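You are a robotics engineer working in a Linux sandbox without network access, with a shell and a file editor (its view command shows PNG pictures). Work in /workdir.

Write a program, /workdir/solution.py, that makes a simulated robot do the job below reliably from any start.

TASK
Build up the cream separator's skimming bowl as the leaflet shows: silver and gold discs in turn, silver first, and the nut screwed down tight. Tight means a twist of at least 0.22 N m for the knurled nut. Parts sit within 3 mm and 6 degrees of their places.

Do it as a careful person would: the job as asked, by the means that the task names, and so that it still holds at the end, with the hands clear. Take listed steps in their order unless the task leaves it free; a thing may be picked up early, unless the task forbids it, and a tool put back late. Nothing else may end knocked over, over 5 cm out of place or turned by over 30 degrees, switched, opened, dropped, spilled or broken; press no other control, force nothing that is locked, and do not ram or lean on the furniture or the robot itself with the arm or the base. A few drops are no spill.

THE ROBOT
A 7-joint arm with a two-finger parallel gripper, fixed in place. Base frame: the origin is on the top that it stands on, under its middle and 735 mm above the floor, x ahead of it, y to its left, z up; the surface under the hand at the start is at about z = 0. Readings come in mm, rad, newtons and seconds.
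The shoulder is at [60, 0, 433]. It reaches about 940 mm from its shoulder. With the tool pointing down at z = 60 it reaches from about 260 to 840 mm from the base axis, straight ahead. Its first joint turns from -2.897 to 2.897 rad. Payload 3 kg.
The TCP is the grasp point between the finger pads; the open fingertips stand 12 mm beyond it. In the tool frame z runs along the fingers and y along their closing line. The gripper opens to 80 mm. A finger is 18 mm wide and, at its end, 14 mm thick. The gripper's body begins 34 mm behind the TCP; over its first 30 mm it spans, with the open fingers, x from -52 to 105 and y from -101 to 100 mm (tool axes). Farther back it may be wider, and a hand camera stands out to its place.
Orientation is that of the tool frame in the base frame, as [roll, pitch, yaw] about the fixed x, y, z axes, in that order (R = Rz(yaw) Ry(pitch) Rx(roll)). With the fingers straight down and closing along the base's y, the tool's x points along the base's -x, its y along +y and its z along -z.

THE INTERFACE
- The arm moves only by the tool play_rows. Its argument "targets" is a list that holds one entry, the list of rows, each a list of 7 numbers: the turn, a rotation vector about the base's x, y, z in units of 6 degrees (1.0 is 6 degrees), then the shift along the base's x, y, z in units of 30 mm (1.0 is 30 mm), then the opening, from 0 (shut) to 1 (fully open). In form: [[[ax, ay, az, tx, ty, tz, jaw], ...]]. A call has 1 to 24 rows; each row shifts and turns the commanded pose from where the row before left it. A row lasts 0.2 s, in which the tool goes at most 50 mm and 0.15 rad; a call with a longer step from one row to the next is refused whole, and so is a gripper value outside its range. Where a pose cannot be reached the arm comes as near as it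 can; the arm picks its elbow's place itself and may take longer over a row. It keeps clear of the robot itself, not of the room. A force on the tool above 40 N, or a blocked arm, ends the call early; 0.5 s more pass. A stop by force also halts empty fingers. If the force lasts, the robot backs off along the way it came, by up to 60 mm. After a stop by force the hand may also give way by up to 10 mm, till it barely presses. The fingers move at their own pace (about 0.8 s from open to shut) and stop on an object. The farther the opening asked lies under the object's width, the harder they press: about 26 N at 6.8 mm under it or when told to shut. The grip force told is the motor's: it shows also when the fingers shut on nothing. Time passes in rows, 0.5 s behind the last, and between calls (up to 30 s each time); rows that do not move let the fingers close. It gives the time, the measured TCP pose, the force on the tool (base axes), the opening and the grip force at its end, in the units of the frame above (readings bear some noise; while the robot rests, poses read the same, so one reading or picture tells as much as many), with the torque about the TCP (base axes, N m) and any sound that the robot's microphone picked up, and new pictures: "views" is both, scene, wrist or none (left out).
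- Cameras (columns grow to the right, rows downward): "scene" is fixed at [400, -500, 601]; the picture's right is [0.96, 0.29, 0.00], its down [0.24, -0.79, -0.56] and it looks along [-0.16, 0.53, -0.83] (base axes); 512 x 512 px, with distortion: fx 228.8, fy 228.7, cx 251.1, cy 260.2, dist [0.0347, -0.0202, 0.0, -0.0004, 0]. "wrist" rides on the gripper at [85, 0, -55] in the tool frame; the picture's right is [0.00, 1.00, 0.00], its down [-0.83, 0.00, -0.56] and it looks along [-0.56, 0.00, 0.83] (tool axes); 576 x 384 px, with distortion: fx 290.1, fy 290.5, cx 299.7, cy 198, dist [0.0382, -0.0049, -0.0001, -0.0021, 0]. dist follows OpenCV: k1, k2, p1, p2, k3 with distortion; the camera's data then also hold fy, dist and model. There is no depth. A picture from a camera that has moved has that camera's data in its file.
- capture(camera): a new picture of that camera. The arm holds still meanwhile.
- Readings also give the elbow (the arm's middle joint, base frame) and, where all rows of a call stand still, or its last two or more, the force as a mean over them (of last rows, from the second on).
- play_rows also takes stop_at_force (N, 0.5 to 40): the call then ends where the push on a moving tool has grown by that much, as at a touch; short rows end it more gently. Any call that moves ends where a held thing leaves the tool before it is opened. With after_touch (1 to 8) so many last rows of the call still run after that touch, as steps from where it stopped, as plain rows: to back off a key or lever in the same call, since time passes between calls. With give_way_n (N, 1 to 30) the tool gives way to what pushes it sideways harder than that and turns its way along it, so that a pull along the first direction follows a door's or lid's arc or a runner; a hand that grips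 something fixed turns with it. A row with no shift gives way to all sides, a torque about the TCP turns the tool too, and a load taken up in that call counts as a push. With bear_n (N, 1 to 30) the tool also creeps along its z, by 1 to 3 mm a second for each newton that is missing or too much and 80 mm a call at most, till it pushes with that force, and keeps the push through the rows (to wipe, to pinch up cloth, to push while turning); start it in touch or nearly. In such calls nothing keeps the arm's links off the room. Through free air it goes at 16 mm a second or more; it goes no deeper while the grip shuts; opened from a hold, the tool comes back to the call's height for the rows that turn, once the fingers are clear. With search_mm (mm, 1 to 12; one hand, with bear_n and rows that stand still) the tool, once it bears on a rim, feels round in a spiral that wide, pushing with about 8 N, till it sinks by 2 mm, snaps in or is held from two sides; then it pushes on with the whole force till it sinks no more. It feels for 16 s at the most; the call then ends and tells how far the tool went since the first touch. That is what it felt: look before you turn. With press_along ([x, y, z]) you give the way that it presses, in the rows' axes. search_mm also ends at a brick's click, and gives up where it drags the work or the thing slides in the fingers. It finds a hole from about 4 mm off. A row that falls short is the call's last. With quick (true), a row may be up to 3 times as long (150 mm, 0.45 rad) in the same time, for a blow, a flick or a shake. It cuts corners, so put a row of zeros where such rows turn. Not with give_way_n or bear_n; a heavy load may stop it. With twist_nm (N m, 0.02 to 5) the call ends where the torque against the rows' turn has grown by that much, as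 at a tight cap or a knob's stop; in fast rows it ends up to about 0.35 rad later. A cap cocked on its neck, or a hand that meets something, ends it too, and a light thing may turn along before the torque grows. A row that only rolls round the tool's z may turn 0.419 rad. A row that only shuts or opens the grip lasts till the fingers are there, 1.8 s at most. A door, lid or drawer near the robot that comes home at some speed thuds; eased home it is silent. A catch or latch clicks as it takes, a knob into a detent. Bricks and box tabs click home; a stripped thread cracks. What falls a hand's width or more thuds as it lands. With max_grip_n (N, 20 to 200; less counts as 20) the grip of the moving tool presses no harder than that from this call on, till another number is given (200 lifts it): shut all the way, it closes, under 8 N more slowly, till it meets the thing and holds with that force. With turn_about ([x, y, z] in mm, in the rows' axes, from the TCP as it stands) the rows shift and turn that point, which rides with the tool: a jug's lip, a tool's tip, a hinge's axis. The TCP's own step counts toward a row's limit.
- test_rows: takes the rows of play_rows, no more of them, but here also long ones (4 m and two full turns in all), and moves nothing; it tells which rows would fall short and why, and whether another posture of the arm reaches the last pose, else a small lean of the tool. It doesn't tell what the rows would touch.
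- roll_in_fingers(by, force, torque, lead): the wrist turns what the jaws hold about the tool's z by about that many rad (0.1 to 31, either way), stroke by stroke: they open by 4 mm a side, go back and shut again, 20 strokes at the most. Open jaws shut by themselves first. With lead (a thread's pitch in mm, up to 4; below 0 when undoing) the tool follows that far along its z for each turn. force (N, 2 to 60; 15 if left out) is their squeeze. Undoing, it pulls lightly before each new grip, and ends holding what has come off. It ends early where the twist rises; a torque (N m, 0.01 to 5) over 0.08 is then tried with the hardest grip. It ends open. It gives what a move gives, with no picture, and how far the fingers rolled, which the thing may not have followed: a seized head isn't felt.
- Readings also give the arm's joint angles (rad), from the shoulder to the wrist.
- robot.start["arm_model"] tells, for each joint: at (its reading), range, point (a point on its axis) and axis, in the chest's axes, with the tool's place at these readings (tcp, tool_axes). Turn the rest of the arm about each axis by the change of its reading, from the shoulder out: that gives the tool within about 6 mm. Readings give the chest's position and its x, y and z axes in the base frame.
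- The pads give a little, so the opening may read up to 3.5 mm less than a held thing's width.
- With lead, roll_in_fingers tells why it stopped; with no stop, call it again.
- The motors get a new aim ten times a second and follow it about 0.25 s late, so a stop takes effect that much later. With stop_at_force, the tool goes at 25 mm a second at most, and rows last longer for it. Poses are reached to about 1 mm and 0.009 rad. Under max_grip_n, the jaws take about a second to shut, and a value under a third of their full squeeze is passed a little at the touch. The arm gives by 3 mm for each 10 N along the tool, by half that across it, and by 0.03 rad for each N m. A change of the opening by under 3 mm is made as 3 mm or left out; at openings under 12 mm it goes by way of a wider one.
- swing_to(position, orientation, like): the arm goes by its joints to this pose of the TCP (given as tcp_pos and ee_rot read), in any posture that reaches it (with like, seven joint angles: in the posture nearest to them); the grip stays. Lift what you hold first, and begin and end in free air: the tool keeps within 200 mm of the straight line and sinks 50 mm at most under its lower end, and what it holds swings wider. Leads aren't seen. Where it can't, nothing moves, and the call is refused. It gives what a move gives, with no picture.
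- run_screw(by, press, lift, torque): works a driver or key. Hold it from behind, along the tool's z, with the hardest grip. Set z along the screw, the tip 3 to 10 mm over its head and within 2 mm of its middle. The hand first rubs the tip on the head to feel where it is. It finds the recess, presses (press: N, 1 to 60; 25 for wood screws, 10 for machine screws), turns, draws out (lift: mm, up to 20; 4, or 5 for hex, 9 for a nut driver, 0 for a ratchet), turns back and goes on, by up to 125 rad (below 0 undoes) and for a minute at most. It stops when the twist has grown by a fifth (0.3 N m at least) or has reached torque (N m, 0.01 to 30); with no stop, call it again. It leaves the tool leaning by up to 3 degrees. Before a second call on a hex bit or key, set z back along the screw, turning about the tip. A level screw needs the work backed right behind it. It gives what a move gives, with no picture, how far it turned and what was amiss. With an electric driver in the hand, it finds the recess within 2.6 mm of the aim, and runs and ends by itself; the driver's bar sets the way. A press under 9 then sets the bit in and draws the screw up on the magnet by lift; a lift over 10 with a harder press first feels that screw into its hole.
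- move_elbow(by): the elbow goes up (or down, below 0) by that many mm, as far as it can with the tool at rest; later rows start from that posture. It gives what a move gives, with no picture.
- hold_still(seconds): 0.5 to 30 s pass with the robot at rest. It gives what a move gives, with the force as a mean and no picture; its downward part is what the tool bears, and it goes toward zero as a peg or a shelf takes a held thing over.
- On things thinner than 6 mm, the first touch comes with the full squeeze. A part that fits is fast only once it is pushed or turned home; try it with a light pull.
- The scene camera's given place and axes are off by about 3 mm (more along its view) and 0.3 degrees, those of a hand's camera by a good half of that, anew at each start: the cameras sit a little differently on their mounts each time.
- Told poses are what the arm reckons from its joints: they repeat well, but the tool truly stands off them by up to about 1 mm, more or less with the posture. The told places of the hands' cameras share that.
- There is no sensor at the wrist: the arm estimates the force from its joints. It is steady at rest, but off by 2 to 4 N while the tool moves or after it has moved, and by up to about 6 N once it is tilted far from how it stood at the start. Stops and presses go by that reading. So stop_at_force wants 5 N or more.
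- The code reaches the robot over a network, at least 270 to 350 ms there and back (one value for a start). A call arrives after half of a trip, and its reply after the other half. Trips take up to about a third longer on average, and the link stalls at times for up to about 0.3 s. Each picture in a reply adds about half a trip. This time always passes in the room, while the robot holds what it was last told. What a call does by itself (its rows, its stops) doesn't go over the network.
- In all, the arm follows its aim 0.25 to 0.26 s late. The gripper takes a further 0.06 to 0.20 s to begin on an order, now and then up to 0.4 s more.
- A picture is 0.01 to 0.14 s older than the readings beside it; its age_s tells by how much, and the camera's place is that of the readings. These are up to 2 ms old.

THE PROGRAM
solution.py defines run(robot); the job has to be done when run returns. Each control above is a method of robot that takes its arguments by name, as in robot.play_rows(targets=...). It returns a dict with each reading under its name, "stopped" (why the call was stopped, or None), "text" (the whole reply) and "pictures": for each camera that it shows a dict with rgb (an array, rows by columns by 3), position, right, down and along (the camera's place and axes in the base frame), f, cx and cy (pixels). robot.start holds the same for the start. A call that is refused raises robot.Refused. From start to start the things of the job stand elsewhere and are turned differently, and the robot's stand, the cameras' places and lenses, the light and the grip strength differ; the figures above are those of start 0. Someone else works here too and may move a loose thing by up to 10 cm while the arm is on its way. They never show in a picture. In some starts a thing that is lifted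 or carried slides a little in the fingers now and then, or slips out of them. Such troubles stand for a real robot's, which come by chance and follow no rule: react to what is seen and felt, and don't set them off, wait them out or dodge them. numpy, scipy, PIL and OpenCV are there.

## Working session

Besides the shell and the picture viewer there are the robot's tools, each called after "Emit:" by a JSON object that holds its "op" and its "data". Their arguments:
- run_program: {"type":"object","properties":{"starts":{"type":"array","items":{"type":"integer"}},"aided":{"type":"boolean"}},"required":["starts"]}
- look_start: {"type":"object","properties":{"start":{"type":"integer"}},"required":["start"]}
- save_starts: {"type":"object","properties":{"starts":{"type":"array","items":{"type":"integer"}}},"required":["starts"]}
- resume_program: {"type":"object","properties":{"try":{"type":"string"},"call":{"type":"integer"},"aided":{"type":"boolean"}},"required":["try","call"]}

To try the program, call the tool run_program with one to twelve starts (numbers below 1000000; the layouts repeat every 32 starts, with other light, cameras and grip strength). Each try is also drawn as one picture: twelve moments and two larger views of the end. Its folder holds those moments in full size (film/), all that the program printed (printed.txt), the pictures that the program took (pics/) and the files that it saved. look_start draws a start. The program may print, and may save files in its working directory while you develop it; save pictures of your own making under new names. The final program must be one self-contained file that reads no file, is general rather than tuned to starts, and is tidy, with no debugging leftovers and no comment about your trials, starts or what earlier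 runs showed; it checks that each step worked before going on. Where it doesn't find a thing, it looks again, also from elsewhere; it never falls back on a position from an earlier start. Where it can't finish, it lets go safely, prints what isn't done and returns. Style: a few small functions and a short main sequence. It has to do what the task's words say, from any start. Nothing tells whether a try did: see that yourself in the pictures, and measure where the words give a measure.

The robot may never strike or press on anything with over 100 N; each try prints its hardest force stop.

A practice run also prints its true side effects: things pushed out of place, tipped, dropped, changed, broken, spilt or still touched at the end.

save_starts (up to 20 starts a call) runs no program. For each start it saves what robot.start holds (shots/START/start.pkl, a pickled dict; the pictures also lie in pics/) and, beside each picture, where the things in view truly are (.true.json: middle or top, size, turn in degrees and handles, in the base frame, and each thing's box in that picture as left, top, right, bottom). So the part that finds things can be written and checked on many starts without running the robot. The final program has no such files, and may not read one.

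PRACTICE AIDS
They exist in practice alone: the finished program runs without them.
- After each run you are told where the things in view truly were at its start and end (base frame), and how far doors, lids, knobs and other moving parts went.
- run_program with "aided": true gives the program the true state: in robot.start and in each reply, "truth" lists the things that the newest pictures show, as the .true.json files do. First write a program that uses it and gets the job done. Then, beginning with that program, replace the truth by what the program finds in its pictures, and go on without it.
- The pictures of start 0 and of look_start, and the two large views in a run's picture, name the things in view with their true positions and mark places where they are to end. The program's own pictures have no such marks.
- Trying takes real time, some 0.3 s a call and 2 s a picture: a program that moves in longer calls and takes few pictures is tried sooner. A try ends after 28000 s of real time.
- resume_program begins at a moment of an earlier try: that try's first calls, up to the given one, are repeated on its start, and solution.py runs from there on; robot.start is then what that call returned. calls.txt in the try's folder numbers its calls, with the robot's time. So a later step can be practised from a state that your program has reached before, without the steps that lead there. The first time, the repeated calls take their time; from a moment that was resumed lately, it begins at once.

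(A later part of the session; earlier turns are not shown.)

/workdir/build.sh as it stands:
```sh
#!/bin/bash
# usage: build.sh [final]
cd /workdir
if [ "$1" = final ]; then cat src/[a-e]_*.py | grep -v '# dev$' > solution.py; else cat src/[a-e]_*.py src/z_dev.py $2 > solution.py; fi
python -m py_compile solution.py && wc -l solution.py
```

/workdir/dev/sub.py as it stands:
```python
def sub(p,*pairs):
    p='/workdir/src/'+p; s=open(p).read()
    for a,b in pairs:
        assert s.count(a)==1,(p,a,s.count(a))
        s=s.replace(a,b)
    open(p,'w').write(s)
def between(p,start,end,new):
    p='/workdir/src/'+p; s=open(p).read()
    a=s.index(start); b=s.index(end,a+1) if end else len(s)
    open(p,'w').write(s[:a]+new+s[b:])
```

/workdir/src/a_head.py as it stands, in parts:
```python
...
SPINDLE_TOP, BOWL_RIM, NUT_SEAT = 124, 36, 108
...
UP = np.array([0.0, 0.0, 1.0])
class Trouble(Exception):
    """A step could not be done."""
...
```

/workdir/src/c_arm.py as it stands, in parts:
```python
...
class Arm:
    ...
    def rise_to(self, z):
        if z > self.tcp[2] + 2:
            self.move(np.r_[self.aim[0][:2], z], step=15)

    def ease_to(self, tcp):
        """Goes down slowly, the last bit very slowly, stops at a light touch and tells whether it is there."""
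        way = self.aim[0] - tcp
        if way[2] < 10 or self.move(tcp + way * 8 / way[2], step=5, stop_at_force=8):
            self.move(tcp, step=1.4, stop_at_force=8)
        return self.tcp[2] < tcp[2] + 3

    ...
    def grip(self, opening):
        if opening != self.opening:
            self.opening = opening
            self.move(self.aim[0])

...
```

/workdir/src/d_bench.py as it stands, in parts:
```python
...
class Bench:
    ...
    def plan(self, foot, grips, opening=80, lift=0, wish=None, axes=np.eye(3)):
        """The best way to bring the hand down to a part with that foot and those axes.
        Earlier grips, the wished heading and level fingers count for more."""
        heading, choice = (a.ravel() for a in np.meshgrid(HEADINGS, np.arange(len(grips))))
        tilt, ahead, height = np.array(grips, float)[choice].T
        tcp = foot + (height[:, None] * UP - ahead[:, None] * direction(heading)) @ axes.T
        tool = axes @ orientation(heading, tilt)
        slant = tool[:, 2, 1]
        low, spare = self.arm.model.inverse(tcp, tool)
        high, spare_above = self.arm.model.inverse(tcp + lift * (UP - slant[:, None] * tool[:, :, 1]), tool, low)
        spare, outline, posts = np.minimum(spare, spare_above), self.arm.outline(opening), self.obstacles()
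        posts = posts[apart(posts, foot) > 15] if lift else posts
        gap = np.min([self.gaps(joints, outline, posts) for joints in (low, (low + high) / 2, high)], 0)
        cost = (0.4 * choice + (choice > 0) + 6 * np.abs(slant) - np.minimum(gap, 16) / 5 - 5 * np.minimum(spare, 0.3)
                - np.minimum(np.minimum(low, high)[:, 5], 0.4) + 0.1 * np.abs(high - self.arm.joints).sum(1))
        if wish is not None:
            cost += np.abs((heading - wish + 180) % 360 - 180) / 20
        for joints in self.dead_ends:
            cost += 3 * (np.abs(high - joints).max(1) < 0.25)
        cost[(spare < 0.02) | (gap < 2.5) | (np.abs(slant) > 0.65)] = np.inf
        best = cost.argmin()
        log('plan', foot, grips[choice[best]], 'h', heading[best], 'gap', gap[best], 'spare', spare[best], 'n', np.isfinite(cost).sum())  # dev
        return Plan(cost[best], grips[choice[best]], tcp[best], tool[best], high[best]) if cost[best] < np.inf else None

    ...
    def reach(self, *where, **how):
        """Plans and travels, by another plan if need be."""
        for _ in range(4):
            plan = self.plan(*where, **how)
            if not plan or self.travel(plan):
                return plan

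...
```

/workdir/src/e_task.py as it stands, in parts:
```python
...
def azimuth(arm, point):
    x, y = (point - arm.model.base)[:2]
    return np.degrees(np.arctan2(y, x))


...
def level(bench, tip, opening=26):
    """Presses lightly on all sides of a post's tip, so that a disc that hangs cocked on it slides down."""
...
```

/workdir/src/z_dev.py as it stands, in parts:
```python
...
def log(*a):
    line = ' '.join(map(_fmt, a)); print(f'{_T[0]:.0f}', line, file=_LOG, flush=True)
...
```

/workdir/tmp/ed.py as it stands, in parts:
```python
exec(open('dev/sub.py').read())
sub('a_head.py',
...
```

```bash
cd /workdir && cat src/e_task.py src/z_dev.py
```

```text
# ---------------------------------------------------------------- getting to know the bench

def azimuth(arm, point):
    x, y = (point - arm.model.base)[:2]
    return np.degrees(np.arctan2(y, x))


def look_around(arm, point):
    """Pictures to the left, ahead and to the right, from high above a point."""
    turn = azimuth(arm, point)
    reach = np.clip(apart(point, arm.model.base), 390, 560)
    tcp = np.tile(arm.model.base + reach * direction(turn) + 390 * UP, (3, 1))
    postures = arm.model.inverse(tcp, orientation(turn + np.array([280, 180, 80]), 0))[0]
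    return [arm.look() for joints in postures if arm.swing(joints)]


def sightings(bench, view):
    """The parts still to be built in that a picture shows, the clearest first."""
    found = []
    for kind in dict(bench.todo):
        for foot in (0, PEG_SEAT if kind in DISCS else BOARD_TOP):
            for ring in find_rings(view, kind, [*view.position[:2], foot + kind.height], 1.2 * view.position[2]):
                upside_down = kind in DISCS and not foot and ring.swell < -0.25
                if bench.may_stand(ring.centre, foot) and not upside_down and not bench.is_drawing(view, ring.centre):
                    found.append((ring.misfit(), Part(kind, ring.centre)))
    parts = []
    for _, part in sorted(found, key=lambda pair: pair[0]):
        if all(np.linalg.norm(view.pixels(part.top) - view.pixels(other.top)) > 8 for other in parts):
            parts.append(part)
    return parts


def take_stock(bench, view):
    """Notes the parts in a picture, forgets those whose place it shows bare, and tells whether any is new."""
    seen, known, patch = sightings(bench, view), bench.parts, plane_grid(0, 12, 4)
    log_stock(bench, seen)  # dev
    bench.parts = seen + [part for part in known if all(apart(part.top, other.top) > 30 for other in seen)
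                          and (view.surfaces(part.top + patch) == TABLE).mean() < 0.9]
    return any(all(apart(part.top, other.top) > 8 for other in known) for part in seen)


def missing(bench):
    """The kinds of which fewer are in sight than are still to be built in."""
    needed = Counter(kind for kind, _ in bench.todo) - Counter(part.kind for part in bench.parts)
    return list(needed)


def search(bench, first=()):
    """Looks from one place after another till every part is found."""
    along, across = direction(bench.turn), direction(bench.turn + 90)
    spots = [bench.bowl + a * along + c * across for a, c in
             ((0, 0), (-280, 0), (280, 0), (200, 190), (-200, 190), (-200, -190), (200, -190), (480, 0), (-480, 0))]
    for wish in (None, bench.turn, bench.turn + 180):
        views = []
        for spot in [*first, *spots]:
            if missing(bench) and (view := bench.look_at(spot, wish=wish)):
                views.append(view)
                take_stock(bench, view)
                for kind in missing(bench):
                    stand_up(bench, kind, view)
        if views and missing(bench):
            bench.misses.clear()
            bench.map_leaflet(views)
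    if missing(bench):
        raise Trouble(f"a {missing(bench)[0].name} is not to be found, or cannot be stood up")


def calibrate(bench, views):
    """Finds the bowl's axis and the hand camera's true place from the gasket, seen from all sides."""
    def gaskets(some):
        return [(view, ring.centre) for view in some for ring in find_rings(view, GASKET, guess, 80)[:1]]

    guess, outward = bench.bowl + GASKET.height * UP, azimuth(bench.arm, bench.bowl)
    far, near = gaskets(views), []
    for turn, tilt in ((0, 0), (90, 45), (180, 0), (270, 45), (200, 45), (120, 0), (160, 30), (240, 15)):
        if len(near) < 4 and (view := bench.look_at(bench.bowl, [(tilt, 0, 165)], outward + turn)):
            views.append(view)
            near += gaskets([view])
    if len(near) < 3:
        raise Trouble("the bowl bottom is not to be seen")
    bench.bowl[:2], bench.arm.mount_error = fit_mount(*zip(*far, *near))


def survey(arm, todo):
    """Maps the fixtures, calibrates the hand camera and finds all parts."""
    scene = [View(arm.robot.start["pictures"]["scene"])]
    arm.rise_to(390)
    views = [] if find_row(scene)[1] > 0.25 else look_around(arm, arm.tcp)
    holder, score = find_row(scene + views)
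    if score < 0.25:
        raise Trouble("the bowl's holder is not to be found")
    views += look_around(arm, np.r_[holder[:2], 0])
    bench = Bench(arm, scene + views, todo)
    views += filter(None, [bench.look_at(bench.bowl + side * 270 * direction(bench.turn)) for side in (-1, 1)])
    bench.map_fixtures(scene + views)
    calibrate(bench, views)
    for view in views:
        take_stock(bench, View(view.picture, arm.mount_error))
    search(bench)
    for x, y, _ in (part.top for part in bench.parts if part.kind in DISCS and part.foot[2] > 5):
        bench.posts += [(x, y, 10, 47), (x, y, 14.5, 36)]
    log('stock', [(p.kind.name[:4], p.top[:2]) for p in bench.parts])  # dev
    return bench


# ---------------------------------------------------------------- handling one part

def placing(bench, kind, grip, seat):
    """Arguments of the plan that brings a part to its seat. A disc is let go a little
    above it, because the fingertips reach below its rim."""
    foot = max(seat + 13.5 - min(grip[2], 10), BOWL_RIM + 18 - grip[2]) if kind in DISCS else seat
    return bench.bowl + foot * UP, [grip], kind.opening, SPINDLE_TOP + 20 - foot


def choose_part(bench, kind, seat):
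    """The part of that kind that is easiest to get at, in a grip that also works at the bowl."""
    grips = [grip for grip in kind.grips if bench.plan(*placing(bench, kind, grip, seat))]
    parts, options = [part for part in bench.parts if part.kind is kind], []
    for part in [part for part in parts if bench.is_on_spindle(part.top)] or parts:
        suited = [grip for grip in grips if kind not in DISCS or (grip[2] > 12) == (part.foot[2] < 5)]
        if suited and (plan := bench.plan(part.foot, suited, kind.opening, HOVER)):
            options.append((part, plan))
    return min(options, key=lambda option: option[1].cost, default=(parts[0], None))


def see_closely(bench, view, part):
    """Takes a part off the list and gives it as a near picture shows it, if that shows it standing there."""
    ring = fit_ring(view, part.kind, part.top)
    log('again', part.kind.name, part.top, ring.centre, ring.seen, ring.swell, ring.alike, truth_near(bench.arm, ring.centre))  # dev
    bench.parts = [other for other in bench.parts if apart(other.top, part.top) > 8]
    if ring.is_seen() or ring.alike and bench.is_on_spindle(part.top):
        return Part(part.kind, ring.centre)


def grasp(arm, part, grip):
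    """Shuts the fingers if the part is between them, and notes how they hold it."""
    if not follow_ring(arm.look(), part.kind, part.top, [0]):
        log('NOT THERE', truth_near(arm, part.top))  # dev
        return
    arm.grip(0)
    view = arm.look()
    ring = follow_ring(view, part.kind, part.top, [0])
    log('grasp', arm.width, ring and (ring.centre - part.top, ring.seen, ring.swell), truth_near(arm, part.top))  # dev
    if ring and abs(arm.width - part.kind.width) < 3:
        closing_line = arm.tool[:, 1]
        top = part.top + closing_line * (closing_line @ (ring.centre - part.top))
        ring.centre = view.to_camera(ring.centre)
        arm.held = Held(part.kind, grip, arm.width, part.foot, view.to_camera(top), ring)
    else:
        arm.grip(part.kind.opening)


def pick_up(bench, kind, seat):
    """Lifts a part of that kind, and tells whether that worked."""
    arm = bench.arm
    planned, plan = choose_part(bench, kind, seat)
    if not plan:
        bench.parts.remove(planned)
        bench.misses.append(planned.top)
        turn_over(bench, Fallen(kind, planned.foot + kind.handle[1] * UP, 0, 0))
        return False
    arm.grip(kind.opening)
    if not bench.travel(plan) or take_stock(bench, view := arm.look()):
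        return False
    part = see_closely(bench, view, planned)
    if part and arm.ease_to(plan.tcp + part.top - planned.top):
        grasp(arm, part, plan.grip)
    if not arm.held:
        bench.dead_ends.append(plan.above)
        bench.misses.append(planned.top)
    arm.rise_to(plan.tcp[2] + HOVER)
    return bool(arm.held)


def held_foot(arm):
    """Where the held part's foot is now; it may have slid in the fingers."""
    view, held = arm.look(), arm.held
    before = view.to_room(held.ring.centre)
    ring = follow_ring(view, held.kind, before, np.arange(-14, 2), held.ring.swell)
    slide = ring.centre - before if ring else np.zeros(3)
    log('in hand', slide, ring and (ring.seen, ring.swell - held.ring.swell), 'err', truth_error(arm, view.to_room(held.top) + slide))  # dev
    return view.to_room(held.top) + slide - held.kind.height * UP


def lower(arm, foot):
    """Lowers the held part from above till its foot is at that place, and tells whether it got there."""
    kind, (_, _, height) = arm.held.kind, arm.held.grip
    lowest, play = (foot[2] + height, 4) if kind in DISCS else (0, 2.3)
    goal = arm.aim[0] + foot - held_foot(arm) - 3 * UP
    arm.move(np.r_[goal[:2], arm.aim[0][2]])
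    arm.ease_to(np.r_[goal[:2], max(goal[2], lowest)])
    if held_foot(arm)[2] < foot[2] + play:
        return True
    log('STUCK', kind.name, arm.reply)  # dev
    arm.feel_in()
    return held_foot(arm)[2] < foot[2] + play


def set_down(bench, foot, grips, opening, lift):
    """Carries the held part to a place and lets go of it there, if it goes all the way down."""
    arm = bench.arm
    for _ in range(2):
        plan = bench.reach(foot, grips, opening, lift)
        if plan and lower(arm, foot):
            arm.held = None
            arm.grip(opening - 3)
            arm.rise_to(CLEAR)
            return True
        arm.rise_to(foot[2] + grips[0][2] + lift)
    return False


def bring(bench, kind, seat):
    """Takes a part to its seat, or back to its place if it will not go on, and tells whether it went on."""
    arm = bench.arm
    with suppress(Slipped):
        if pick_up(bench, kind, seat):
            if set_down(bench, *placing(bench, kind, arm.held.grip, seat)):
                return True
            if not set_down(bench, arm.held.origin, [arm.held.grip], kind.opening, HOVER):
                raise Trouble(f"the {kind.name} goes neither on nor back")
    arm.rise_to(CLEAR)
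    take_stock(bench, arm.look())
    log('LANDED', [(t['centre'], t['tilt'], t['foot_top_z']) for t in arm.truth if kind.name in t['name']])  # dev
    return False


def height_over(bench, kind, seat, play):
    """How far above its seat a part is on the spindle, if at all. What seems amiss is looked at from other sides."""
    guess, rises, found = bench.bowl + (seat + kind.height) * UP, np.arange(0, SPINDLE_TOP + 4 - seat, 1.5), []
    share = 0.3 if kind is TOP_DISC else 0.37   # bare metal and its reflections can look a little like the other rings
    for turn in (None, 110, 250):
        view = bench.look_at(bench.bowl, LOOK_CLOSE, turn and azimuth(bench.arm, bench.bowl) + turn)
        ring = view and follow_ring(view, kind, guess, rises)
        log('on spindle', kind.name, ring and (ring.centre - guess, ring.seen, ring.swell), truth_near(bench.arm, guess))  # dev
        if ring and ring.seen > share and bench.is_on_spindle(ring.centre):
            if ring.centre[2] - guess[2] < play:
                return ring.centre[2] - guess[2]
            if ring.seen > 0.45:
                found.append(ring.centre[2] - guess[2])
    return min(found, default=np.inf)


def level(bench, tip, opening=26):
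    """Presses lightly on all sides of a post's tip, so that a disc that hangs cocked on it slides down."""
    arm = bench.arm
    arm.grip(opening)
    for turn in (120, 180, 240):
        if plan := bench.reach(tip, [(0, 0, 2)], opening, 44, azimuth(arm, tip) + turn):
            arm.ease_to(plan.tcp)
            log('LEVEL', arm.reply)  # dev
            arm.rise_to(tip[2] + 46)


# ---------------------------------------------------------------- a part that has fallen over

@dataclass
class Fallen:
    """A part that lies on the table or rests askew on something."""
    kind: Kind
    middle: np.ndarray  # of its handle
    lean: float
    heading: float      # the way in which its top points
    fit: float = 1      # 1 where the pictures agree entirely


def leaning(heading, lean):
    return Rot.from_euler("ZY", [heading, lean], degrees=True).as_matrix()


def handle_height(kind, lean):
    """How high the middle of the handle is when the part leans that far on the table."""
    (radius, z), angle = np.array(kind.profile).T, np.radians(lean)
    return np.max(radius * np.sin(angle) + (kind.handle[1] - z) * np.cos(angle))


def handle_grip(tilt, height, upright=False):
    """The grip that has a handle at that height near the fingertips; beside an upright part they may meet the table."""
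    sin, cos = np.sin(np.radians(tilt)), np.cos(np.radians(tilt))
    return tilt, 8 * sin, max(height + 8 * cos, 12 * cos + 9 * abs(sin) - 1 if upright else -np.inf)


def evidence(bench, view, kind, grid, step):
    """For each point of a level grid, how far the picture speaks for a stray part of that kind."""
    rays, posts, labels = grid - view.position, bench.obstacles(), view.surfaces(grid)
    taken = np.any([bench.clearance(view.position + rays * (z - view.position[2]) / rays[..., 2:], posts) < 5
                    for z in (13, 24, 38, 55, 75, 100, 125)], 0)
    shown = (labels > 0) & ~taken & (view.pixels(grid)[1] < 0.73 * len(view.rgb))    # the fingers show below
    bare, around = shown & np.isin(labels, (TABLE, WOOD)), (150 // step, 150 // step)
    on_table = cv2.blur(np.float32(bare), around) > 0.5 * cv2.blur(np.float32(shown), around)
    return np.float32(np.where(bare, -0.6, shown & on_table & has_colour(view.colours(grid), kind.colour)))


def silhouette(view, kind, middle, lean, heading, step):
    """What a leaning part covers of a level grid through its handle."""
    circles = np.array([radius * direction(HEADINGS) + (z - kind.handle[1]) * UP for radius, z in kind.profile])
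    sight, half = middle - view.position, 100 // step
    rays = sight + circles @ leaning(heading, lean).T
    cells = (rays * sight[2] / rays[..., 2:] - sight)[..., :2] / step + half
    mask = np.zeros((2 * half + 1,) * 2, np.float32)
    for pair in zip(cells, cells[1:]):
        cv2.fillConvexPoly(mask, cv2.convexHull(np.int32(np.vstack(pair).round())), 1)
    return mask / sight[2] ** 2


def find_fallen(bench, views, kind, near, half, step):
    """The pose on the table or a board whose silhouettes explain most of what the pictures show near a place."""
    found = []
    for lean in (0, *kind.falls):
        middle = np.r_[near[:2], bench.ground(near) + handle_height(kind, lean)]
        grid = plane_grid(middle, half, step)
        maps = [evidence(bench, view, kind, grid, step) for view in views]
        for heading in np.arange(0, 360 if lean % 180 else 1, 4 * step):
            masks = [silhouette(view, kind, middle, lean, heading, step) for view in views]
            score = sum(cv2.filter2D(values, -1, mask, borderType=cv2.BORDER_CONSTANT)
                        for values, mask in zip(maps, masks))
            place = grid.reshape(-1, 3)[score.argmax()]
            found.append((score.max(), Fallen(kind, place, lean, heading, score.max() / np.sum(masks))))
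    return max(found, key=lambda pair: pair[0])[1]


def find_askew(bench, views, kind, near):
    """The roughly upright pose near a place in which the pictures agree best on the part's ring."""
    by_neck = replace(kind, handle=(kind.width, max(kind.grips[0][2] - 8, 0)))
    tilts, found = [(0, 0), *product((12, 24, 36, 48), range(0, 360, 30))], []
    for (lean, heading), rise in product(tilts, range(-10, 50, 2)):
        axes = leaning(heading, lean)
        grid = np.r_[near[:2], kind.height] + plane_grid(rise * UP, 50, RING_STEP) @ axes.T
        score = np.median([ring_contrast(view, kind, grid) for view in views], 0)
        middle = grid.reshape(-1, 3)[score.argmax()] - (kind.height - by_neck.handle[1]) * axes[:, 2]
        possible = middle[2] > handle_height(by_neck, lean) - 3 and not bench.is_known(middle)
        found.append(Fallen(by_neck, middle, lean, heading, possible * score.max() / 100))
    return max(found, key=lambda fallen: fallen.fit)


def ways_to_turn(bench, fallen, opening):
    """Yields a plan to take a fallen part, and where and in which pose to put it down, the most upright first.
    One that the hand cannot bring upright at once is laid on its side, or only brought into the open."""
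    kind, axes, takes = fallen.kind, leaning(fallen.heading, fallen.lean), []
    for side, tilt in ((1, -30), (-1, 45), (1, -37.5), (-1, 55), (1, -15), (-1, 30), (-1, 15), (1, 0), (1, 20)):
        grip = handle_grip(tilt + side * fallen.lean, kind.handle[1], not fallen.lean)
        if take := bench.plan(fallen.middle - kind.handle[1] * axes[:, 2], [grip], opening, HOVER, axes=axes):
            takes.append((take, side))
    takes.sort(key=lambda pair: pair[0].cost)
    leans = [lean for lean in (0, *kind.rights, *kind.falls) if lean <= fallen.lean]
    for lean, spot, (take, side) in product(leans, bench.free_spots(), takes):
        drop = 25 if kind in DISCS and lean in kind.rights else 0
        put = handle_grip(take.grip[0] - side * lean, handle_height(kind, lean) + drop, not lean)
        if abs(put[0] - 25) < 65 and bench.plan(spot, [put], opening, HOVER):
            log('WAY', kind.name, fallen.lean, '->', lean, 'tilts', take.grip[0] - side * fallen.lean, put[0], 'slant', take.tool[2, 1], spot)  # dev
            yield take, spot, put


def turn_over(bench, fallen):
    """Tries to put a fallen part on a free spot, as near to upright as the hand can turn it. False if out of reach."""
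    arm, kind, opening = bench.arm, fallen.kind, min(80, fallen.kind.handle[0] + 18)
    arm.grip(opening)
    ways = (way for way in ways_to_turn(bench, fallen, opening) if bench.travel(way[0]))
    take, spot, put = next(ways, (None, None, None))
    if not take:
        return False
    above = arm.aim[0]
    if arm.ease_to(take.tcp):
        arm.grip(0)
    log('TAKEN', arm.reply, take.tcp)  # dev
    if not 10 < arm.width < opening - 4:
        bench.dead_ends.append(take.above)
        arm.grip(opening)
        return arm.move(above, step=15)
    arm.held = Held(kind, take.grip, arm.width)
    arm.move(above, step=15)
    if not (plan := bench.reach(spot, [put], opening, HOVER) or bench.travel(take) and take):
        raise Trouble(f"the fallen {kind.name} cannot be put down")
    arm.ease_to(plan.tcp)
    log('PUT', arm.reply, plan.tcp)  # dev
    arm.held = None
    arm.grip(opening)
    return arm.move(arm.aim[0] + 20 * (UP - arm.tool[:, 2]), step=5)


def stray_place(bench, view, kind):
    """Where a picture shows what may be a fallen part of that kind, or its ring where no part is known."""
    fallen = find_fallen(bench, [view], kind, view.position, 360, 4)
    rings = find_rings(view, kind, [*view.position[:2], kind.height + 10], view.position[2], share=0.33)
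    places = [fallen.middle] * int(fallen.fit > 0.25) + [ring.centre for ring in rings]
    log('CANDIDATE', kind.name, fallen.middle, fallen.fit, [(r.centre, r.seen) for r in rings if not bench.is_known(r.centre)][:2])  # dev
    return next((place for place in places if not bench.is_known(place) and not bench.is_drawing(view, place)), None)


def stray_pose(bench, views, kind, place):
    """How a part lies near a place, going by its silhouettes or, if they fit poorly, by its ring."""
    fallen = find_fallen(bench, views, kind, find_fallen(bench, views, kind, place, 140, 3).middle, 90, 1)
    log('FALLEN', kind.name, fallen.middle, fallen.lean, fallen.heading, fallen.fit, truth_near(bench.arm, fallen.middle))  # dev
    if fallen.fit < 0.65 and len(views) > 1:
        askew = find_askew(bench, views, kind, place)
        log('ASKEW', kind.name, askew.middle, askew.lean, askew.heading, askew.fit, truth_near(bench.arm, askew.middle))  # dev
        if askew.fit > 0.48:
            return askew
    return fallen if fallen.fit > 0.3 else None


def stand_up(bench, kind, view):
    """Stands a part of that kind on its foot again, if the picture shows one that has fallen."""
    place = stray_place(bench, view, kind)
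    for _ in range(0 if place is None else 5):
        wishes = azimuth(bench.arm, place) + np.array([70, 180, 290])
        views = [view for wish in wishes if (view := bench.look_at(place, LOOK_CLOSE + LOOK_DOWN, wish))]
        for view in views:
            take_stock(bench, view)
        if not (views and kind in missing(bench) and (fallen := stray_pose(bench, views, kind, place))):
            return
        poses = [replace(fallen, middle=fallen.middle + rise * UP, lean=lean)     # it may rest on a board's edge
                 for rise in (0, BOARD_TOP - 2) for lean in (fallen.lean, 0)]
        with suppress(Slipped):
            if not any(turn_over(bench, pose) for pose in poses):
                return
        place = bench.arm.tcp
        bench.arm.rise_to(CLEAR)


# ---------------------------------------------------------------- the job

def build_in(bench, kind, seat, play=7):
    """Sees one part to its seat, taking it up anew if it is moved, slips or sticks on the way."""
    for _ in range(10):
        search(bench, [bench.arm.tcp])
        brought = bring(bench, kind, seat)
        if brought or missing(bench) and apart(bench.arm.tcp, bench.bowl) < 40:
            if not brought and kind in (*DISCS, TOP_DISC):
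                level(bench, bench.bowl + SPINDLE_TOP * UP)
            height = height_over(bench, kind, seat, play)
            if height < play or brought and height == np.inf:
                bench.posts += Part(kind, bench.bowl + (seat + kind.height) * UP).cylinders()
                return
            if height < np.inf:
                bench.parts.append(Part(kind, bench.bowl + (seat + height + kind.height) * UP))
    raise Trouble(f"the {kind.name} could not be brought to its seat")


def tighten(bench, play=4):
    """Turns the nut till it resists with the twist asked for and is seen to be down on the hood."""
    arm, height = bench.arm, STACK[-1][1] - NUT_SEAT
    for _ in range(3):
        arm.grip(NUT.opening)
        plan = bench.reach(bench.bowl + (NUT_SEAT + height) * UP, NUT.grips[:1], NUT.opening, 24)
        resists = plan and arm.ease_to(plan.tcp) and any(arm.screw(TWIST, PITCH) for _ in range(4))
        arm.rise_to(CLEAR)
        height = height_over(bench, NUT, NUT_SEAT, play)
        if resists and height < play:
            return
        if height == np.inf:
            break
    raise Trouble("the nut could not be screwed down tight")


def withdraw(arm):
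    """Sets down anything that is still held, and lifts the hand clear."""
    if arm.held:
        kind, arm.held = arm.held.kind, None
        arm.ease_to(arm.tcp * [1, 1, 0])
        arm.grip(kind.opening)
    arm.rise_to(260)


def run(robot):
    arm, todo = Arm(robot), list(STACK)
    try:
        bench = survey(arm, todo)
        while todo:
            build_in(bench, *todo[0])
            todo.pop(0)
        tighten(bench)
        print("The bowl is built up and its nut is tight.")
    except (Trouble, robot.Refused) as trouble:
        print(f"Stopped: {trouble}. Not done:", ", ".join([kind.name for kind, _ in todo] + ["tightening"]))
    withdraw(arm)
    finish_log(arm)  # dev


_LOG = open('log.txt', 'w')
_T = [0, 0]
def _fmt(x):
    if isinstance(x, dict):
        _T[0] = x['t']
        extra = [l for l in x['text'].split('\n') if l.split(':')[0] not in ('t','tcp_pos','ee_rot','contact_force','torque','grip_width','finger_force','joint angles','elbow','chest position','chest axes',"joints allow a turn about the tool's z of",'truth','pictures','mean force','stopped','stops so far')]
        return f"at {x['tcp_pos']} F{x['contact_force']} w{x['grip_width']} {(x['stopped'] or '').split('; the commanded')[0]} {[l for l in extra if l != x['stopped']] or ''}"
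    if isinstance(x, np.ndarray): return str(np.round(x.astype(float), 2).tolist()).replace(', ', ' ')
    if isinstance(x, (float, np.floating)): return f'{x:.2f}'
    if isinstance(x, (list, tuple)): return '(' + ' '.join(map(_fmt, x)) + ')'
    return str(x)
def log(*a):
    line = ' '.join(map(_fmt, a)); print(f'{_T[0]:.0f}', line, file=_LOG, flush=True)
def _near(arm, p):
    c = [(np.linalg.norm(np.r_[t['centre'][:2], t['foot_top_z'][1]] - p), i) for i, t in enumerate(getattr(arm, 'truth', []))]
    return arm.truth[min(c)[1]] if c and min(c)[0] < 60 else None
def truth_near(arm, p):
    t = _near(arm, p)
    return t and (t['name'], t['centre'], t['tilt'], t['foot_top_z'])
def truth_error(arm, p):
    t = _near(arm, p)
    return t and (p - np.array(t['centre']) - UP * arm.held.kind.height / 2, t['tilt'])
def log_reply(arm, aim):
    r = arm.reply
    if r.get('pictures'): arm.truth = r.get('truth') or []
    log('.', r, arm.joints)
def log_stock(bench, seen):
    for p in seen:
        if not any(o.kind is p.kind and apart(o.top, p.top) < 10 for o in bench.parts): log('new', p.kind.name, p.top)
def finish_log(arm):
    print('end t', _T[0])
```

```bash
cd /workdir && ls -d tries/* 2>/dev/null | tail -3; ls; cat dev/ev.sh; d=$(ls -d */047*234* 2>/dev/null | head -1); echo $d
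```

```text
__pycache__
bak
build.sh
dev
keep
pics
runs
shots
solution.py
src
start0
tmp
#!/bin/bash
# usage: ev.sh RUN  -> events per start
for d in /workdir/runs/$1_*; do echo "== $(basename $d) $(cat $d/printed.txt | tr '\n' ' ' | cut -c1-150)"; grep "SLIPPED\|LANDED\|STUCK\|REFUSED\|NO ROUTE\|NOT THERE\|leant\|on spindle .*None\|in hand .*None err\|CANDIDATE\|FALLEN\|ASKEW\|WAY\|TAKEN\|PUT\|RESULT\|passed its limit" $d/log.txt | cut -c1-${2:-200}; done
runs/047_start234
```

```bash
cd /workdir && grep -n "WAY" runs/047_start234/log.txt | head -3 | cut -c1-200; n=$(grep -n "WAY .* 180 -> 55" runs/047_start234/log.txt | sed -n 2p | cut -d: -f1); sed -n "$n,$((n+32))p" runs/047_start234/log.txt | cut -c1-220
```

```text
145:164 WAY distributor 12 -> 0 tilts -15 -3 slant 0.00 [-18.64 512.06 0.0]
348:406 WAY gold disc 180 -> 62 tilts -30 88 slant 0.00 [-18.64 512.06 0.0]
395:465 WAY gold disc 180 -> 62 tilts -30 88 slant 0.00 [-18.64 512.06 0.0]
921 WAY silver disc 180 -> 55 tilts -37.50 87.50 slant 0.00 [30.89 327.23 0.0]
924 . at [224.5, 376.9, 121.8] F[3.1, 0.4, 1.3] w75.6   [0.94 0.43 0.05 2.46 1.08 0.72 -2.75]
928 . at [224.3, 377.0, 34.9] F[2.4, 1.4, 2.9] w75.6   [0.92 0.7 0.09 2.32 1.19 0.63 -2.91]
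930 . at [224.4, 377.0, 27.4] F[1.9, 2.5, 3.1] w75.6   [0.92 0.73 0.09 2.3 1.2 0.63 -2.92]
932 . at [224.3, 376.9, 27.5] F[1.9, 2.4, 3.3] w57.7   [0.92 0.72 0.09 2.3 1.2 0.63 -2.92]
932 TAKEN at [224.3, 376.9, 27.5] F[1.9, 2.4, 3.3] w57.7   [224.66 376.65 26.35]
934 . at [224.8, 376.3, 122.3] F[2.4, 2.1, 0.9] w57.7   [0.92 0.43 0.08 2.46 1.06 0.71 -2.74]
934 plan [30.89 327.23 0.0] (87.50 7.99 49.35) h 330.00 gap 3.75 spare 0.64 n 3
934 route 1 size 0.10 margin 14
937 . at [233.5, 477.3, 253.2] F[2.5, 0.8, 2.2] w57.7   [0.93 0.24 0.12 2.31 0.92 0.88 -2.54]
937 REFUSED [23.97 331.23 144.35] [2.05 0.83 0.0 2.03 -0.58 1.76 -0.15] from [0.93 0.24 0.12 2.31 0.92 0.88 -2.54]
940 . at [31.1, 369.0, 154.0] F[0.9, 1.3, -2.2] w57.7   [1.45 0.54 0.1 2.17 0.15 1.32 -1.33]
940 REFUSED [23.97 331.23 144.35] [2.05 0.83 0.0 2.03 -0.58 1.76 -0.15] from [1.45 0.54 0.1 2.17 0.15 1.32 -1.33]
940 plan [30.89 327.23 0.0] (87.50 7.99 49.35) h 330.00 gap 3.75 spare 0.64 n 3
940 REFUSED [23.97 331.23 144.35] [2.05 0.83 0.0 2.03 -0.58 1.76 -0.15] from [1.45 0.54 0.1 2.17 0.15 1.32 -1.33]
940 plan [30.89 327.23 0.0] (87.50 7.99 49.35) h 330.00 gap 3.75 spare 0.64 n 3
940 REFUSED [23.97 331.23 144.35] [2.05 0.83 0.0 2.03 -0.58 1.76 -0.15] from [1.45 0.54 0.1 2.17 0.15 1.32 -1.33]
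940 plan [30.89 327.23 0.0] (87.50 7.99 49.35) h 330.00 gap 3.75 spare 0.64 n 3
940 REFUSED [23.97 331.23 144.35] [2.05 0.83 0.0 2.03 -0.58 1.76 -0.15] from [1.45 0.54 0.1 2.17 0.15 1.32 -1.33]
940 route 2 size 0.03 margin 14
944 . at [158.0, 413.2, 151.2] F[1.8, 2.3, -0.3] w57.7   [1.16 0.41 -0.01 2.37 0.86 0.91 -2.41]
945 . at [207.6, 402.0, 146.3] F[1.3, 1.2, 2.8] w57.7   [1.05 0.39 -0.01 2.42 1.02 0.8 -2.66]
946 . at [224.7, 376.0, 120.7] F[2.9, 3.0, 1.3] w57.7   [0.95 0.43 0.05 2.46 1.08 0.72 -2.76]
951 . at [224.6, 376.6, 35.3] F[2.8, 2.3, 1.3] w57.7   [0.92 0.7 0.09 2.32 1.2 0.64 -2.92]
953 . at [224.4, 376.8, 27.5] F[3.7, 1.6, 3.8] w57.7   [0.92 0.72 0.09 2.3 1.21 0.63 -2.93]
953 PUT at [224.4, 376.8, 27.5] F[3.7, 1.6, 3.8] w57.7   [224.66 376.65 26.35]
954 . at [224.4, 376.8, 27.4] F[3.5, 1.6, 2.4] w75.6   [0.92 0.72 0.09 2.3 1.21 0.63 -2.93]
957 . at [235.7, 372.1, 62.9] F[2.3, 3.5, -0.3] w75.6   [0.91 0.61 0.07 2.36 1.14 0.67 -2.87]
959 . at [235.3, 371.4, 171.0] F[2.3, 2.1, 2.1] w75.6   [0.91 0.28 0.04 2.51 0.97 0.78 -2.64]
959 plan [235.7 372.1 0.0] (0 0 170) h 142.50 gap 69.02 spare 0.29 n 252
966 . at [235.9, 371.8, 170.1] F[1.3, 1.3, 0.8] w75.6   [1.15 0.2 -0.02 2.68 0.01 0.27 1.78]
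968 . at [235.8, 371.8, 170.1] F[1.3, 1.3, 0.7] w75.6   [1.15 0.2 -0.02 2.68 0.01 0.27 1.78]
968 plan [235.7 372.1 0.0] (0 0 170) h 247.50 gap 84.85 spare 0.36 n 252
```

```bash
cd /workdir && cat dev/x_tip.py && python - <<'EOF'
exec(open('dev/sub.py').read())
sub('src/d_bench.py',
("""        for joints in self.dead_ends:
            cost += 3 * (np.abs(high - joints).max(1) < 0.25)
        cost[(spare < 0.02) | (gap < 2.5) | (np.abs(slant) > 0.65)] = np.inf
""",
"""        failures = sum(np.abs(high - joints).max(1) < 0.25 for joints in self.dead_ends)
        cost += 3 * failures
        cost[(spare < 0.02) | (gap < 2.5) | (np.abs(slant) > 0.65) | (failures > 3)] = np.inf
"""))
between('src/e_task.py', 'def level(bench', '# ---------------------------------------------------------------- a part that has fallen over',
'''def clear_spindle(bench, opening=26):
    """Presses lightly on all sides of the spindle's tip, so that a disc that hangs cocked on it comes down."""
    arm, tip, free = bench.arm, bench.bowl + SPINDLE_TOP * UP, True
    arm.grip(opening)
    for count, turn in enumerate((120, 180, 240, 150, 210, 90, 270)):
        if plan := bench.reach(tip, [(0, 0, 2)], opening, 44, azimuth(arm, tip) + turn):
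            free = arm.ease_to(plan.tcp)
            log('LEVEL', arm.reply)  # dev
            arm.rise_to(tip[2] + 46)
        if free and count >= 2:
            return
    raise Trouble("a disc is wedged on the spindle's tip")


''')
sub('src/e_task.py', ("level(bench, bench.bowl + SPINDLE_TOP * UP)", "clear_spindle(bench)"))
EOF
sed -n 240,265p src/e_task.py; cat dev/sub.py; grep -h "LEVEL\|RESULT" runs/047_*/log.txt | cut -c1-140 | head -70
```

```text
_set_down, _build_in, _state = set_down, build_in, {}
def set_down(bench, foot, grips, opening, lift):
    arm = bench.arm
    rng = _state.setdefault('rng', np.random.default_rng(int(abs(arm.joints).sum() * 1e4) + SEED))
    index = len(STACK) - len(bench.todo)
    chosen = _state.setdefault('chosen', set(range(12)))
    if index in chosen and bench.is_on_spindle(foot):
        chosen.discard(index); kind = arm.held.kind
        spot = foot + rng.uniform(5, 12) * direction(rng.uniform(0, 360))
        if bench.reach(spot, grips, opening, lift):
            arm.held = None; arm.grip(kind.opening)
            log('SLIPPED (test)', kind.name, arm.reply); _state['open'] = kind.name
            raise Slipped
    return _set_down(bench, foot, grips, opening, lift)

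def build_in(bench, kind, seat):
    _build_in(bench, kind, seat)
    if _state.pop('open', None): log('RESULT ok', kind.name)

def tighten(bench): pass
SEED = 0
                return ring.centre[2] - guess[2]
            if ring.seen > 0.45:
                found.append(ring.centre[2] - guess[2])
    return min(found, default=np.inf)


def level(bench, tip, opening=26):
    """Presses lightly on all sides of a post's tip, so that a disc that hangs cocked on it slides down."""
    arm = bench.arm
    arm.grip(opening)
    for turn in (120, 180, 240):
        if plan := bench.reach(tip, [(0, 0, 2)], opening, 44, azimuth(arm, tip) + turn):
            arm.ease_to(plan.tcp)
            log('LEVEL', arm.reply)  # dev
            arm.rise_to(tip[2] + 46)


# ---------------------------------------------------------------- a part that has fallen over

@dataclass
class Fallen:
    """A part that lies on the table or rests askew on something."""
    kind: Kind
    middle: np.ndarray  # of its handle
    lean: float
    heading: float      # the way in which its top points
def sub(p,*pairs):
    p='/workdir/src/'+p; s=open(p).read()
    for a,b in pairs:
        assert s.count(a)==1,(p,a,s.count(a))
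        s=s.replace(a,b)
    open(p,'w').write(s)
def between(p,start,end,new):
    p='/workdir/src/'+p; s=open(p).read()
    a=s.index(start); b=s.index(end,a+1) if end else len(s)
    open(p,'w').write(s[:a]+new+s[b:])
251 RESULT ok distributor
288 LEVEL at [229.5, 479.7, 126.0] F[0.0, 1.2, 1.8] w25.9  
297 LEVEL at [229.2, 479.4, 126.2] F[1.3, -0.1, 2.4] w25.9  
305 LEVEL at [229.5, 479.7, 126.2] F[0.3, 2.0, -0.5] w25.9  
309 RESULT ok silver disc
345 LEVEL at [229.2, 479.4, 126.0] F[0.9, 0.5, 1.6] w25.5  
354 LEVEL at [229.3, 479.8, 126.4] F[0.3, 1.5, 0.2] w25.5  
362 LEVEL at [229.5, 480.0, 126.2] F[-0.4, 1.8, -0.4] w25.5  
565 RESULT ok gold disc
602 LEVEL at [230.1, 480.4, 137.8] F[3.0, 2.4, 1.8] w26.2 stopped in row 8: the force on the tool changed by as much as was asked 
610 LEVEL at [229.6, 479.5, 126.2] F[-0.7, 1.7, 2.7] w25.9  
619 LEVEL at [229.3, 480.0, 126.3] F[0.9, 1.9, 2.0] w25.9  
770 RESULT ok silver disc
805 LEVEL at [229.5, 479.9, 134.8] F[0.9, 3.4, 2.4] w25.9 stopped in row 5: the force on the tool changed by as much as was asked 
812 LEVEL at [229.8, 479.5, 137.9] F[1.4, 0.3, 3.7] w26.2 stopped in row 8: the force on the tool changed by as much as was asked 
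820 LEVEL at [229.8, 480.5, 137.5] F[2.4, 0.7, 2.8] w26.2 stopped in row 5: the force on the tool changed by as much as was asked 
824 RESULT ok gold disc
862 LEVEL at [228.8, 479.9, 134.1] F[1.8, 0.3, 2.5] w25.9 stopped in row 5: the force on the tool changed by as much as was asked 
869 LEVEL at [230.1, 480.3, 137.8] F[0.9, 0.6, 0.5] w25.9 stopped in row 8: the force on the tool changed by as much as was asked 
875 LEVEL at [229.2, 480.3, 137.9] F[1.2, 2.1, 5.1] w25.9 stopped in row 8: the force on the tool changed by as much as was asked 
597 RESULT ok distributor
634 LEVEL at [330.0, 481.7, 136.8] F[1.6, 0.7, 1.7] w26.2 stopped in row 4: the force on the tool changed by as much as was asked 
642 LEVEL at [329.4, 480.1, 126.6] F[0.5, 0.6, -0.2] w26.2  
650 LEVEL at [329.5, 480.3, 125.6] F[-0.6, 1.9, 0.7] w26.2  
832 RESULT ok silver disc
868 LEVEL at [330.0, 480.6, 126.6] F[0.2, 1.3, -1.0] w25.4  
875 LEVEL at [329.5, 480.6, 126.6] F[-0.1, 1.4, 1.1] w25.4  
884 LEVEL at [329.7, 480.4, 126.1] F[-0.1, 2.1, -0.4] w25.4  
887 RESULT ok gold disc
924 LEVEL at [330.2, 480.4, 126.2] F[1.3, 0.3, -0.7] w26.0  
932 LEVEL at [329.5, 480.6, 126.5] F[0.5, 2.0, -0.5] w26.0  
940 LEVEL at [329.8, 480.7, 126.5] F[0.9, 1.7, -0.2] w26.0  
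1073 RESULT ok silver disc
1107 LEVEL at [329.9, 481.8, 137.1] F[1.0, 2.1, 1.2] w25.8 stopped in row 4: the force on the tool changed by as much as was asked 
1113 LEVEL at [329.7, 480.2, 137.9] F[1.2, 1.4, 0.5] w25.8 stopped in row 8: the force on the tool changed by as much as was asked 
1121 LEVEL at [330.5, 481.1, 136.0] F[1.9, 2.1, 2.2] w25.8 stopped in row 4: the force on the tool changed by as much as was asked 
128 RESULT ok distributor
165 LEVEL at [330.0, 430.9, 126.7] F[-1.1, 0.6, -0.6] w26.1  
173 LEVEL at [330.4, 430.8, 126.5] F[-1.6, 0.9, -0.2] w26.1  
182 LEVEL at [330.2, 430.7, 126.2] F[-0.6, 1.9, -0.2] w26.1  
321 RESULT ok silver disc
359 LEVEL at [329.8, 431.1, 126.4] F[0.2, 1.7, 0.3] w25.7  
367 LEVEL at [329.7, 431.0, 126.4] F[-1.5, 1.1, -0.6] w25.7  
375 LEVEL at [329.9, 431.0, 126.5] F[-1.7, 1.6, -1.8] w25.7  
379 RESULT ok gold disc
414 LEVEL at [329.6, 431.1, 137.0] F[-0.4, 1.0, -0.5] w26.2 stopped in row 8: the force on the tool changed by as much as was asked 
421 LEVEL at [329.8, 430.9, 135.2] F[0.7, 0.4, -1.2] w26.2 stopped in row 8: the force on the tool changed by as much as was asked 
429 LEVEL at [331.0, 431.1, 136.5] F[-0.5, 0.9, 2.6] w26.4 stopped in row 4: the force on the tool changed by as much as was asked 
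566 RESULT ok silver disc
603 LEVEL at [330.2, 430.2, 126.1] F[-1.6, 2.4, 0.1] w26.4  
611 LEVEL at [330.2, 431.1, 126.1] F[-1.0, 0.5, -0.7] w26.4  
620 LEVEL at [329.8, 430.7, 125.8] F[-0.6, 1.1, 0.4] w26.4  
758 RESULT ok gold disc
794 LEVEL at [329.7, 431.1, 126.0] F[0.0, 1.3, -1.1] w26.1  
803 LEVEL at [329.8, 430.9, 126.0] F[-1.2, 1.5, -2.0] w26.1  
811 LEVEL at [330.3, 430.5, 126.7] F[-1.4, 1.4, -1.2] w26.1  
997 RESULT ok silver disc
1034 LEVEL at [330.3, 431.3, 133.5] F[-0.7, 2.1, -0.1] w26.0 stopped in row 5: the force on the tool changed by as much as was asked 
1040 LEVEL at [329.8, 430.6, 136.6] F[-0.7, -0.4, 0.5] w26.0 stopped in row 8: the force on the tool changed by as much as was asked 
1047 LEVEL at [330.2, 430.8, 136.9] F[-1.2, 1.2, -0.4] w26.1 stopped in row 8: the force on the tool changed by as much as was asked 
1296 RESULT ok gold disc
1335 LEVEL at [329.9, 430.9, 126.4] F[-0.3, 1.3, 0.1] w25.9  
1344 LEVEL at [329.9, 431.1, 126.2] F[-2.7, 1.3, -0.9] w25.9  
1352 LEVEL at [330.1, 430.2, 126.1] F[-2.2, 2.0, -1.0] w25.9  
1555 RESULT ok silver disc
1590 LEVEL at [330.2, 431.3, 136.9] F[-2.0, 1.0, 0.7] w26.1 stopped in row 8: the force on the tool changed by as much as was asked 
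1598 LEVEL at [329.9, 430.7, 126.5] F[-0.7, 1.1, -0.6] w26.0  
1607 LEVEL at [329.9, 430.8, 126.4] F[-1.7, 1.3, -0.9] w26.0  
1739 RESULT ok gold disc
1799 RESULT ok top discTraceback (most recent call last):
  File "<stdin>", line 2, in <module>
  File "<string>", line 2, in sub
FileNotFoundError: [Errno 2] No such file or directory: '/workdir/src/src/d_bench.py'
```

```bash
cd /workdir && python - <<'EOF'
exec(open('dev/sub.py').read())
sub('d_bench.py',
("""        for joints in self.dead_ends:
            cost += 3 * (np.abs(high - joints).max(1) < 0.25)
        cost[(spare < 0.02) | (gap < 2.5) | (np.abs(slant) > 0.65)] = np.inf
""",
"""        failures = sum(np.abs(high - joints).max(1) < 0.25 for joints in self.dead_ends)
        cost += 3 * failures
        cost[(spare < 0.02) | (gap < 2.5) | (np.abs(slant) > 0.65) | (failures > 3)] = np.inf
"""))
between('e_task.py', 'def level(bench', '# ---------------------------------------------------------------- a part that has fallen over',
'''def clear_spindle(bench, opening=26):
    """Presses lightly on all sides of the spindle's tip, so that a disc that hangs cocked on it comes down."""
    arm, tip, free = bench.arm, bench.bowl + SPINDLE_TOP * UP, True
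    arm.grip(opening)
    for count, turn in enumerate((120, 180, 240, 90, 150, 210, 270, 30, 330), 1):
        if plan := bench.reach(tip, [(0, 0, 2)], opening, 44, azimuth(arm, tip) + turn):
            free = arm.ease_to(plan.tcp)
            log('LEVEL', arm.reply)  # dev
            arm.rise_to(tip[2] + 46)
        if free and count >= 3:
            return
    raise Trouble("a disc is wedged on the spindle's tip")


''')
sub('e_task.py', ("level(bench, bench.bowl + SPINDLE_TOP * UP)", "clear_spindle(bench)"))
EOF
ls runs | grep ^047; ./build.sh dev dev/x_tip.py
```

```text
047_start234
047_start235
047_start236
047_start237
1192 solution.py
```

Emit:
{"op": "run_program", "data": {"starts": [234,235,237], "aided": true}}

```text
start 234: the program ran to its end; ended at 797 s after 199 calls; force stops 0; side effects: none; picture: runs/048_start234/film.png
truly, at the start (base frame, mm): milk distributor middle [338.0, 583.0, 32.0], turned -16.0 degrees; silver disc middle [185.0, 775.0, 36.0], turned -90.0 degrees; silver disc middle [275.0, 775.0, 36.0], turned -90.0 degrees; silver disc middle [185.0, 685.0, 36.0], turned -90.0 degrees; silver disc middle [275.0, 685.0, 36.0], turned -90.0 degrees; gold disc middle [185.0, 275.0, 36.0], turned -90.0 degrees; gold disc middle [275.0, 275.0, 36.0], turned -90.0 degrees; gold disc middle [185.0, 185.0, 36.0], turned -90.0 degrees; gold disc middle [275.0, 185.0, 36.0], turned -90.0 degrees; top disc middle [91.0, 551.0, 16.0], turned 148.0 degrees; bowl hood middle [90.0, 444.0, 38.0], turned 114.0 degrees; knurled nut middle [263.0, 363.0, 9.0], turned 29.0 degrees; washing soda tin middle [570.0, -120.0, 65.0], turned -90.0 degrees; bowl bottom middle [230.0, 480.0, 66.0], turned -90.0 degrees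; skimming bowl leaflet middle [522.0, 589.0, 133.0], turned -101.0 degrees
truly, at the end (base frame, mm): milk distributor middle [172.0, 471.0, 32.0], turned -153.0 degrees; silver disc middle [185.0, 775.0, 36.0], turned -90.0 degrees; silver disc middle [275.0, 775.0, 36.0], turned -90.0 degrees; silver disc middle [185.0, 685.0, 36.0], turned -90.0 degrees; silver disc middle [275.0, 685.0, 36.0], turned -90.0 degrees; gold disc middle [185.0, 275.0, 36.0], turned -90.0 degrees; gold disc middle [275.0, 275.0, 36.0], turned -90.0 degrees; gold disc middle [185.0, 185.0, 36.0], turned -90.0 degrees; gold disc middle [275.0, 185.0, 36.0], turned -90.0 degrees; top disc middle [91.0, 551.0, 16.0], turned 148.0 degrees; bowl hood middle [90.0, 444.0, 38.0], turned 114.0 degrees; knurled nut middle [263.0, 363.0, 9.0], turned 29.0 degrees; washing soda tin middle [570.0, -120.0, 65.0], turned -90.0 degrees
Stopped: a distributor is not to be found, or cannot be stood up. Not done: distributor, silver disc, gold disc, silver disc, gold disc, silver disc, gold disc, silver disc, gold disc, top disc, hood, nut, tightening
end t 797.3

start 235: the program ran to its end; ended at 1211 s after 557 calls; force stops 0; side effects: porch sep top is still touched; picture: runs/048_start235/film.png
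truly, at the start (base frame, mm): milk distributor middle [408.0, 383.0, 32.0], turned 83.0 degrees; silver disc middle [285.0, 775.0, 36.0], turned -90.0 degrees; silver disc middle [375.0, 775.0, 36.0], turned -90.0 degrees; silver disc middle [285.0, 685.0, 36.0], turned -90.0 degrees; silver disc middle [375.0, 685.0, 36.0], turned -90.0 degrees; gold disc middle [285.0, 275.0, 36.0], turned -90.0 degrees; gold disc middle [375.0, 275.0, 36.0], turned -90.0 degrees; gold disc middle [285.0, 185.0, 36.0], turned -90.0 degrees; gold disc middle [375.0, 185.0, 36.0], turned -90.0 degrees; top disc middle [196.0, 527.0, 16.0], turned -108.0 degrees; bowl hood middle [125.0, 788.0, 38.0], turned 129.0 degrees; knurled nut middle [432.0, 83.0, 9.0], turned 110.0 degrees; bowl bottom middle [330.0, 480.0, 66.0], turned -90.0 degrees
truly, at the end (base frame, mm): milk distributor middle [331.0, 480.0, 64.0], turned 89.0 degrees; silver disc middle [331.0, 480.0, 52.0], turned -161.0 degrees; silver disc middle [331.0, 480.0, 68.0], turned -55.0 degrees; silver disc middle [331.0, 480.0, 60.0], turned -97.0 degrees; silver disc middle [331.0, 480.0, 45.0], turned -77.0 degrees; gold disc middle [331.0, 480.0, 49.0], turned -53.0 degrees; gold disc middle [331.0, 480.0, 64.0], turned -61.0 degrees; gold disc middle [331.0, 480.0, 56.0], turned -47.0 degrees; gold disc middle [331.0, 480.0, 72.0], turned -39.0 degrees; top disc middle [325.0, 477.0, 239.0], turned 16.0 degrees; bowl hood middle [125.0, 788.0, 38.0], turned 129.0 degrees; knurled nut middle [432.0, 83.0, 9.0], turned 110.0 degrees; bowl bottom middle [330.0, 480.0, 66.0], turned -90.0 degrees; skimming bowl leaflet middle [646.0, 372.0, 133.0], turned -86.0 degrees
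Stopped: a disc is wedged on the spindle's tip. Not done: top disc, hood, nut, tightening
end t 1210.8

start 237: the program ran to its end; ended at 798 s after 197 calls; force stops 0; side effects: none; picture: runs/048_start237/film.png
truly, at the start (base frame, mm): milk distributor middle [498.0, 666.0, 32.0], turned 149.0 degrees; silver disc middle [235.0, 675.0, 36.0], turned -90.0 degrees; silver disc middle [325.0, 675.0, 36.0], turned -90.0 degrees; silver disc middle [235.0, 585.0, 36.0], turned -90.0 degrees; silver disc middle [325.0, 585.0, 36.0], turned -90.0 degrees; gold disc middle [235.0, 175.0, 36.0], turned -90.0 degrees; gold disc middle [325.0, 175.0, 36.0], turned -90.0 degrees; gold disc middle [235.0, 85.0, 36.0], turned -90.0 degrees; gold disc middle [325.0, 85.0, 36.0], turned -90.0 degrees; top disc middle [183.0, 493.0, 16.0], turned -77.0 degrees; bowl hood middle [431.0, 433.0, 38.0], turned 145.0 degrees; knurled nut middle [411.0, 76.0, 9.0], turned -3.0 degrees; bowl bottom middle [280.0, 380.0, 66.0], turned -90.0 degrees
truly, at the end (base frame, mm): milk distributor middle [256.0, 433.0, 37.0], turned -83.0 degrees; silver disc middle [235.0, 675.0, 36.0], turned -90.0 degrees; silver disc middle [325.0, 675.0, 36.0], turned -90.0 degrees; silver disc middle [235.0, 585.0, 36.0], turned -90.0 degrees; silver disc middle [325.0, 585.0, 36.0], turned -90.0 degrees; gold disc middle [235.0, 175.0, 36.0], turned -90.0 degrees; gold disc middle [325.0, 175.0, 36.0], turned -90.0 degrees; gold disc middle [235.0, 85.0, 36.0], turned -90.0 degrees; gold disc middle [325.0, 85.0, 36.0], turned -90.0 degrees; top disc middle [183.0, 493.0, 16.0], turned -77.0 degrees; bowl hood middle [431.0, 433.0, 38.0], turned 145.0 degrees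; knurled nut middle [411.0, 76.0, 9.0], turned -3.0 degrees; washing soda tin middle [620.0, -220.0, 65.0], turned -90.0 degrees
Stopped: a distributor is not to be found, or cannot be stood up. Not done: distributor, silver disc, gold disc, silver disc, gold disc, silver disc, gold disc, silver disc, gold disc, top disc, hood, nut, tightening
end t 797.5
```

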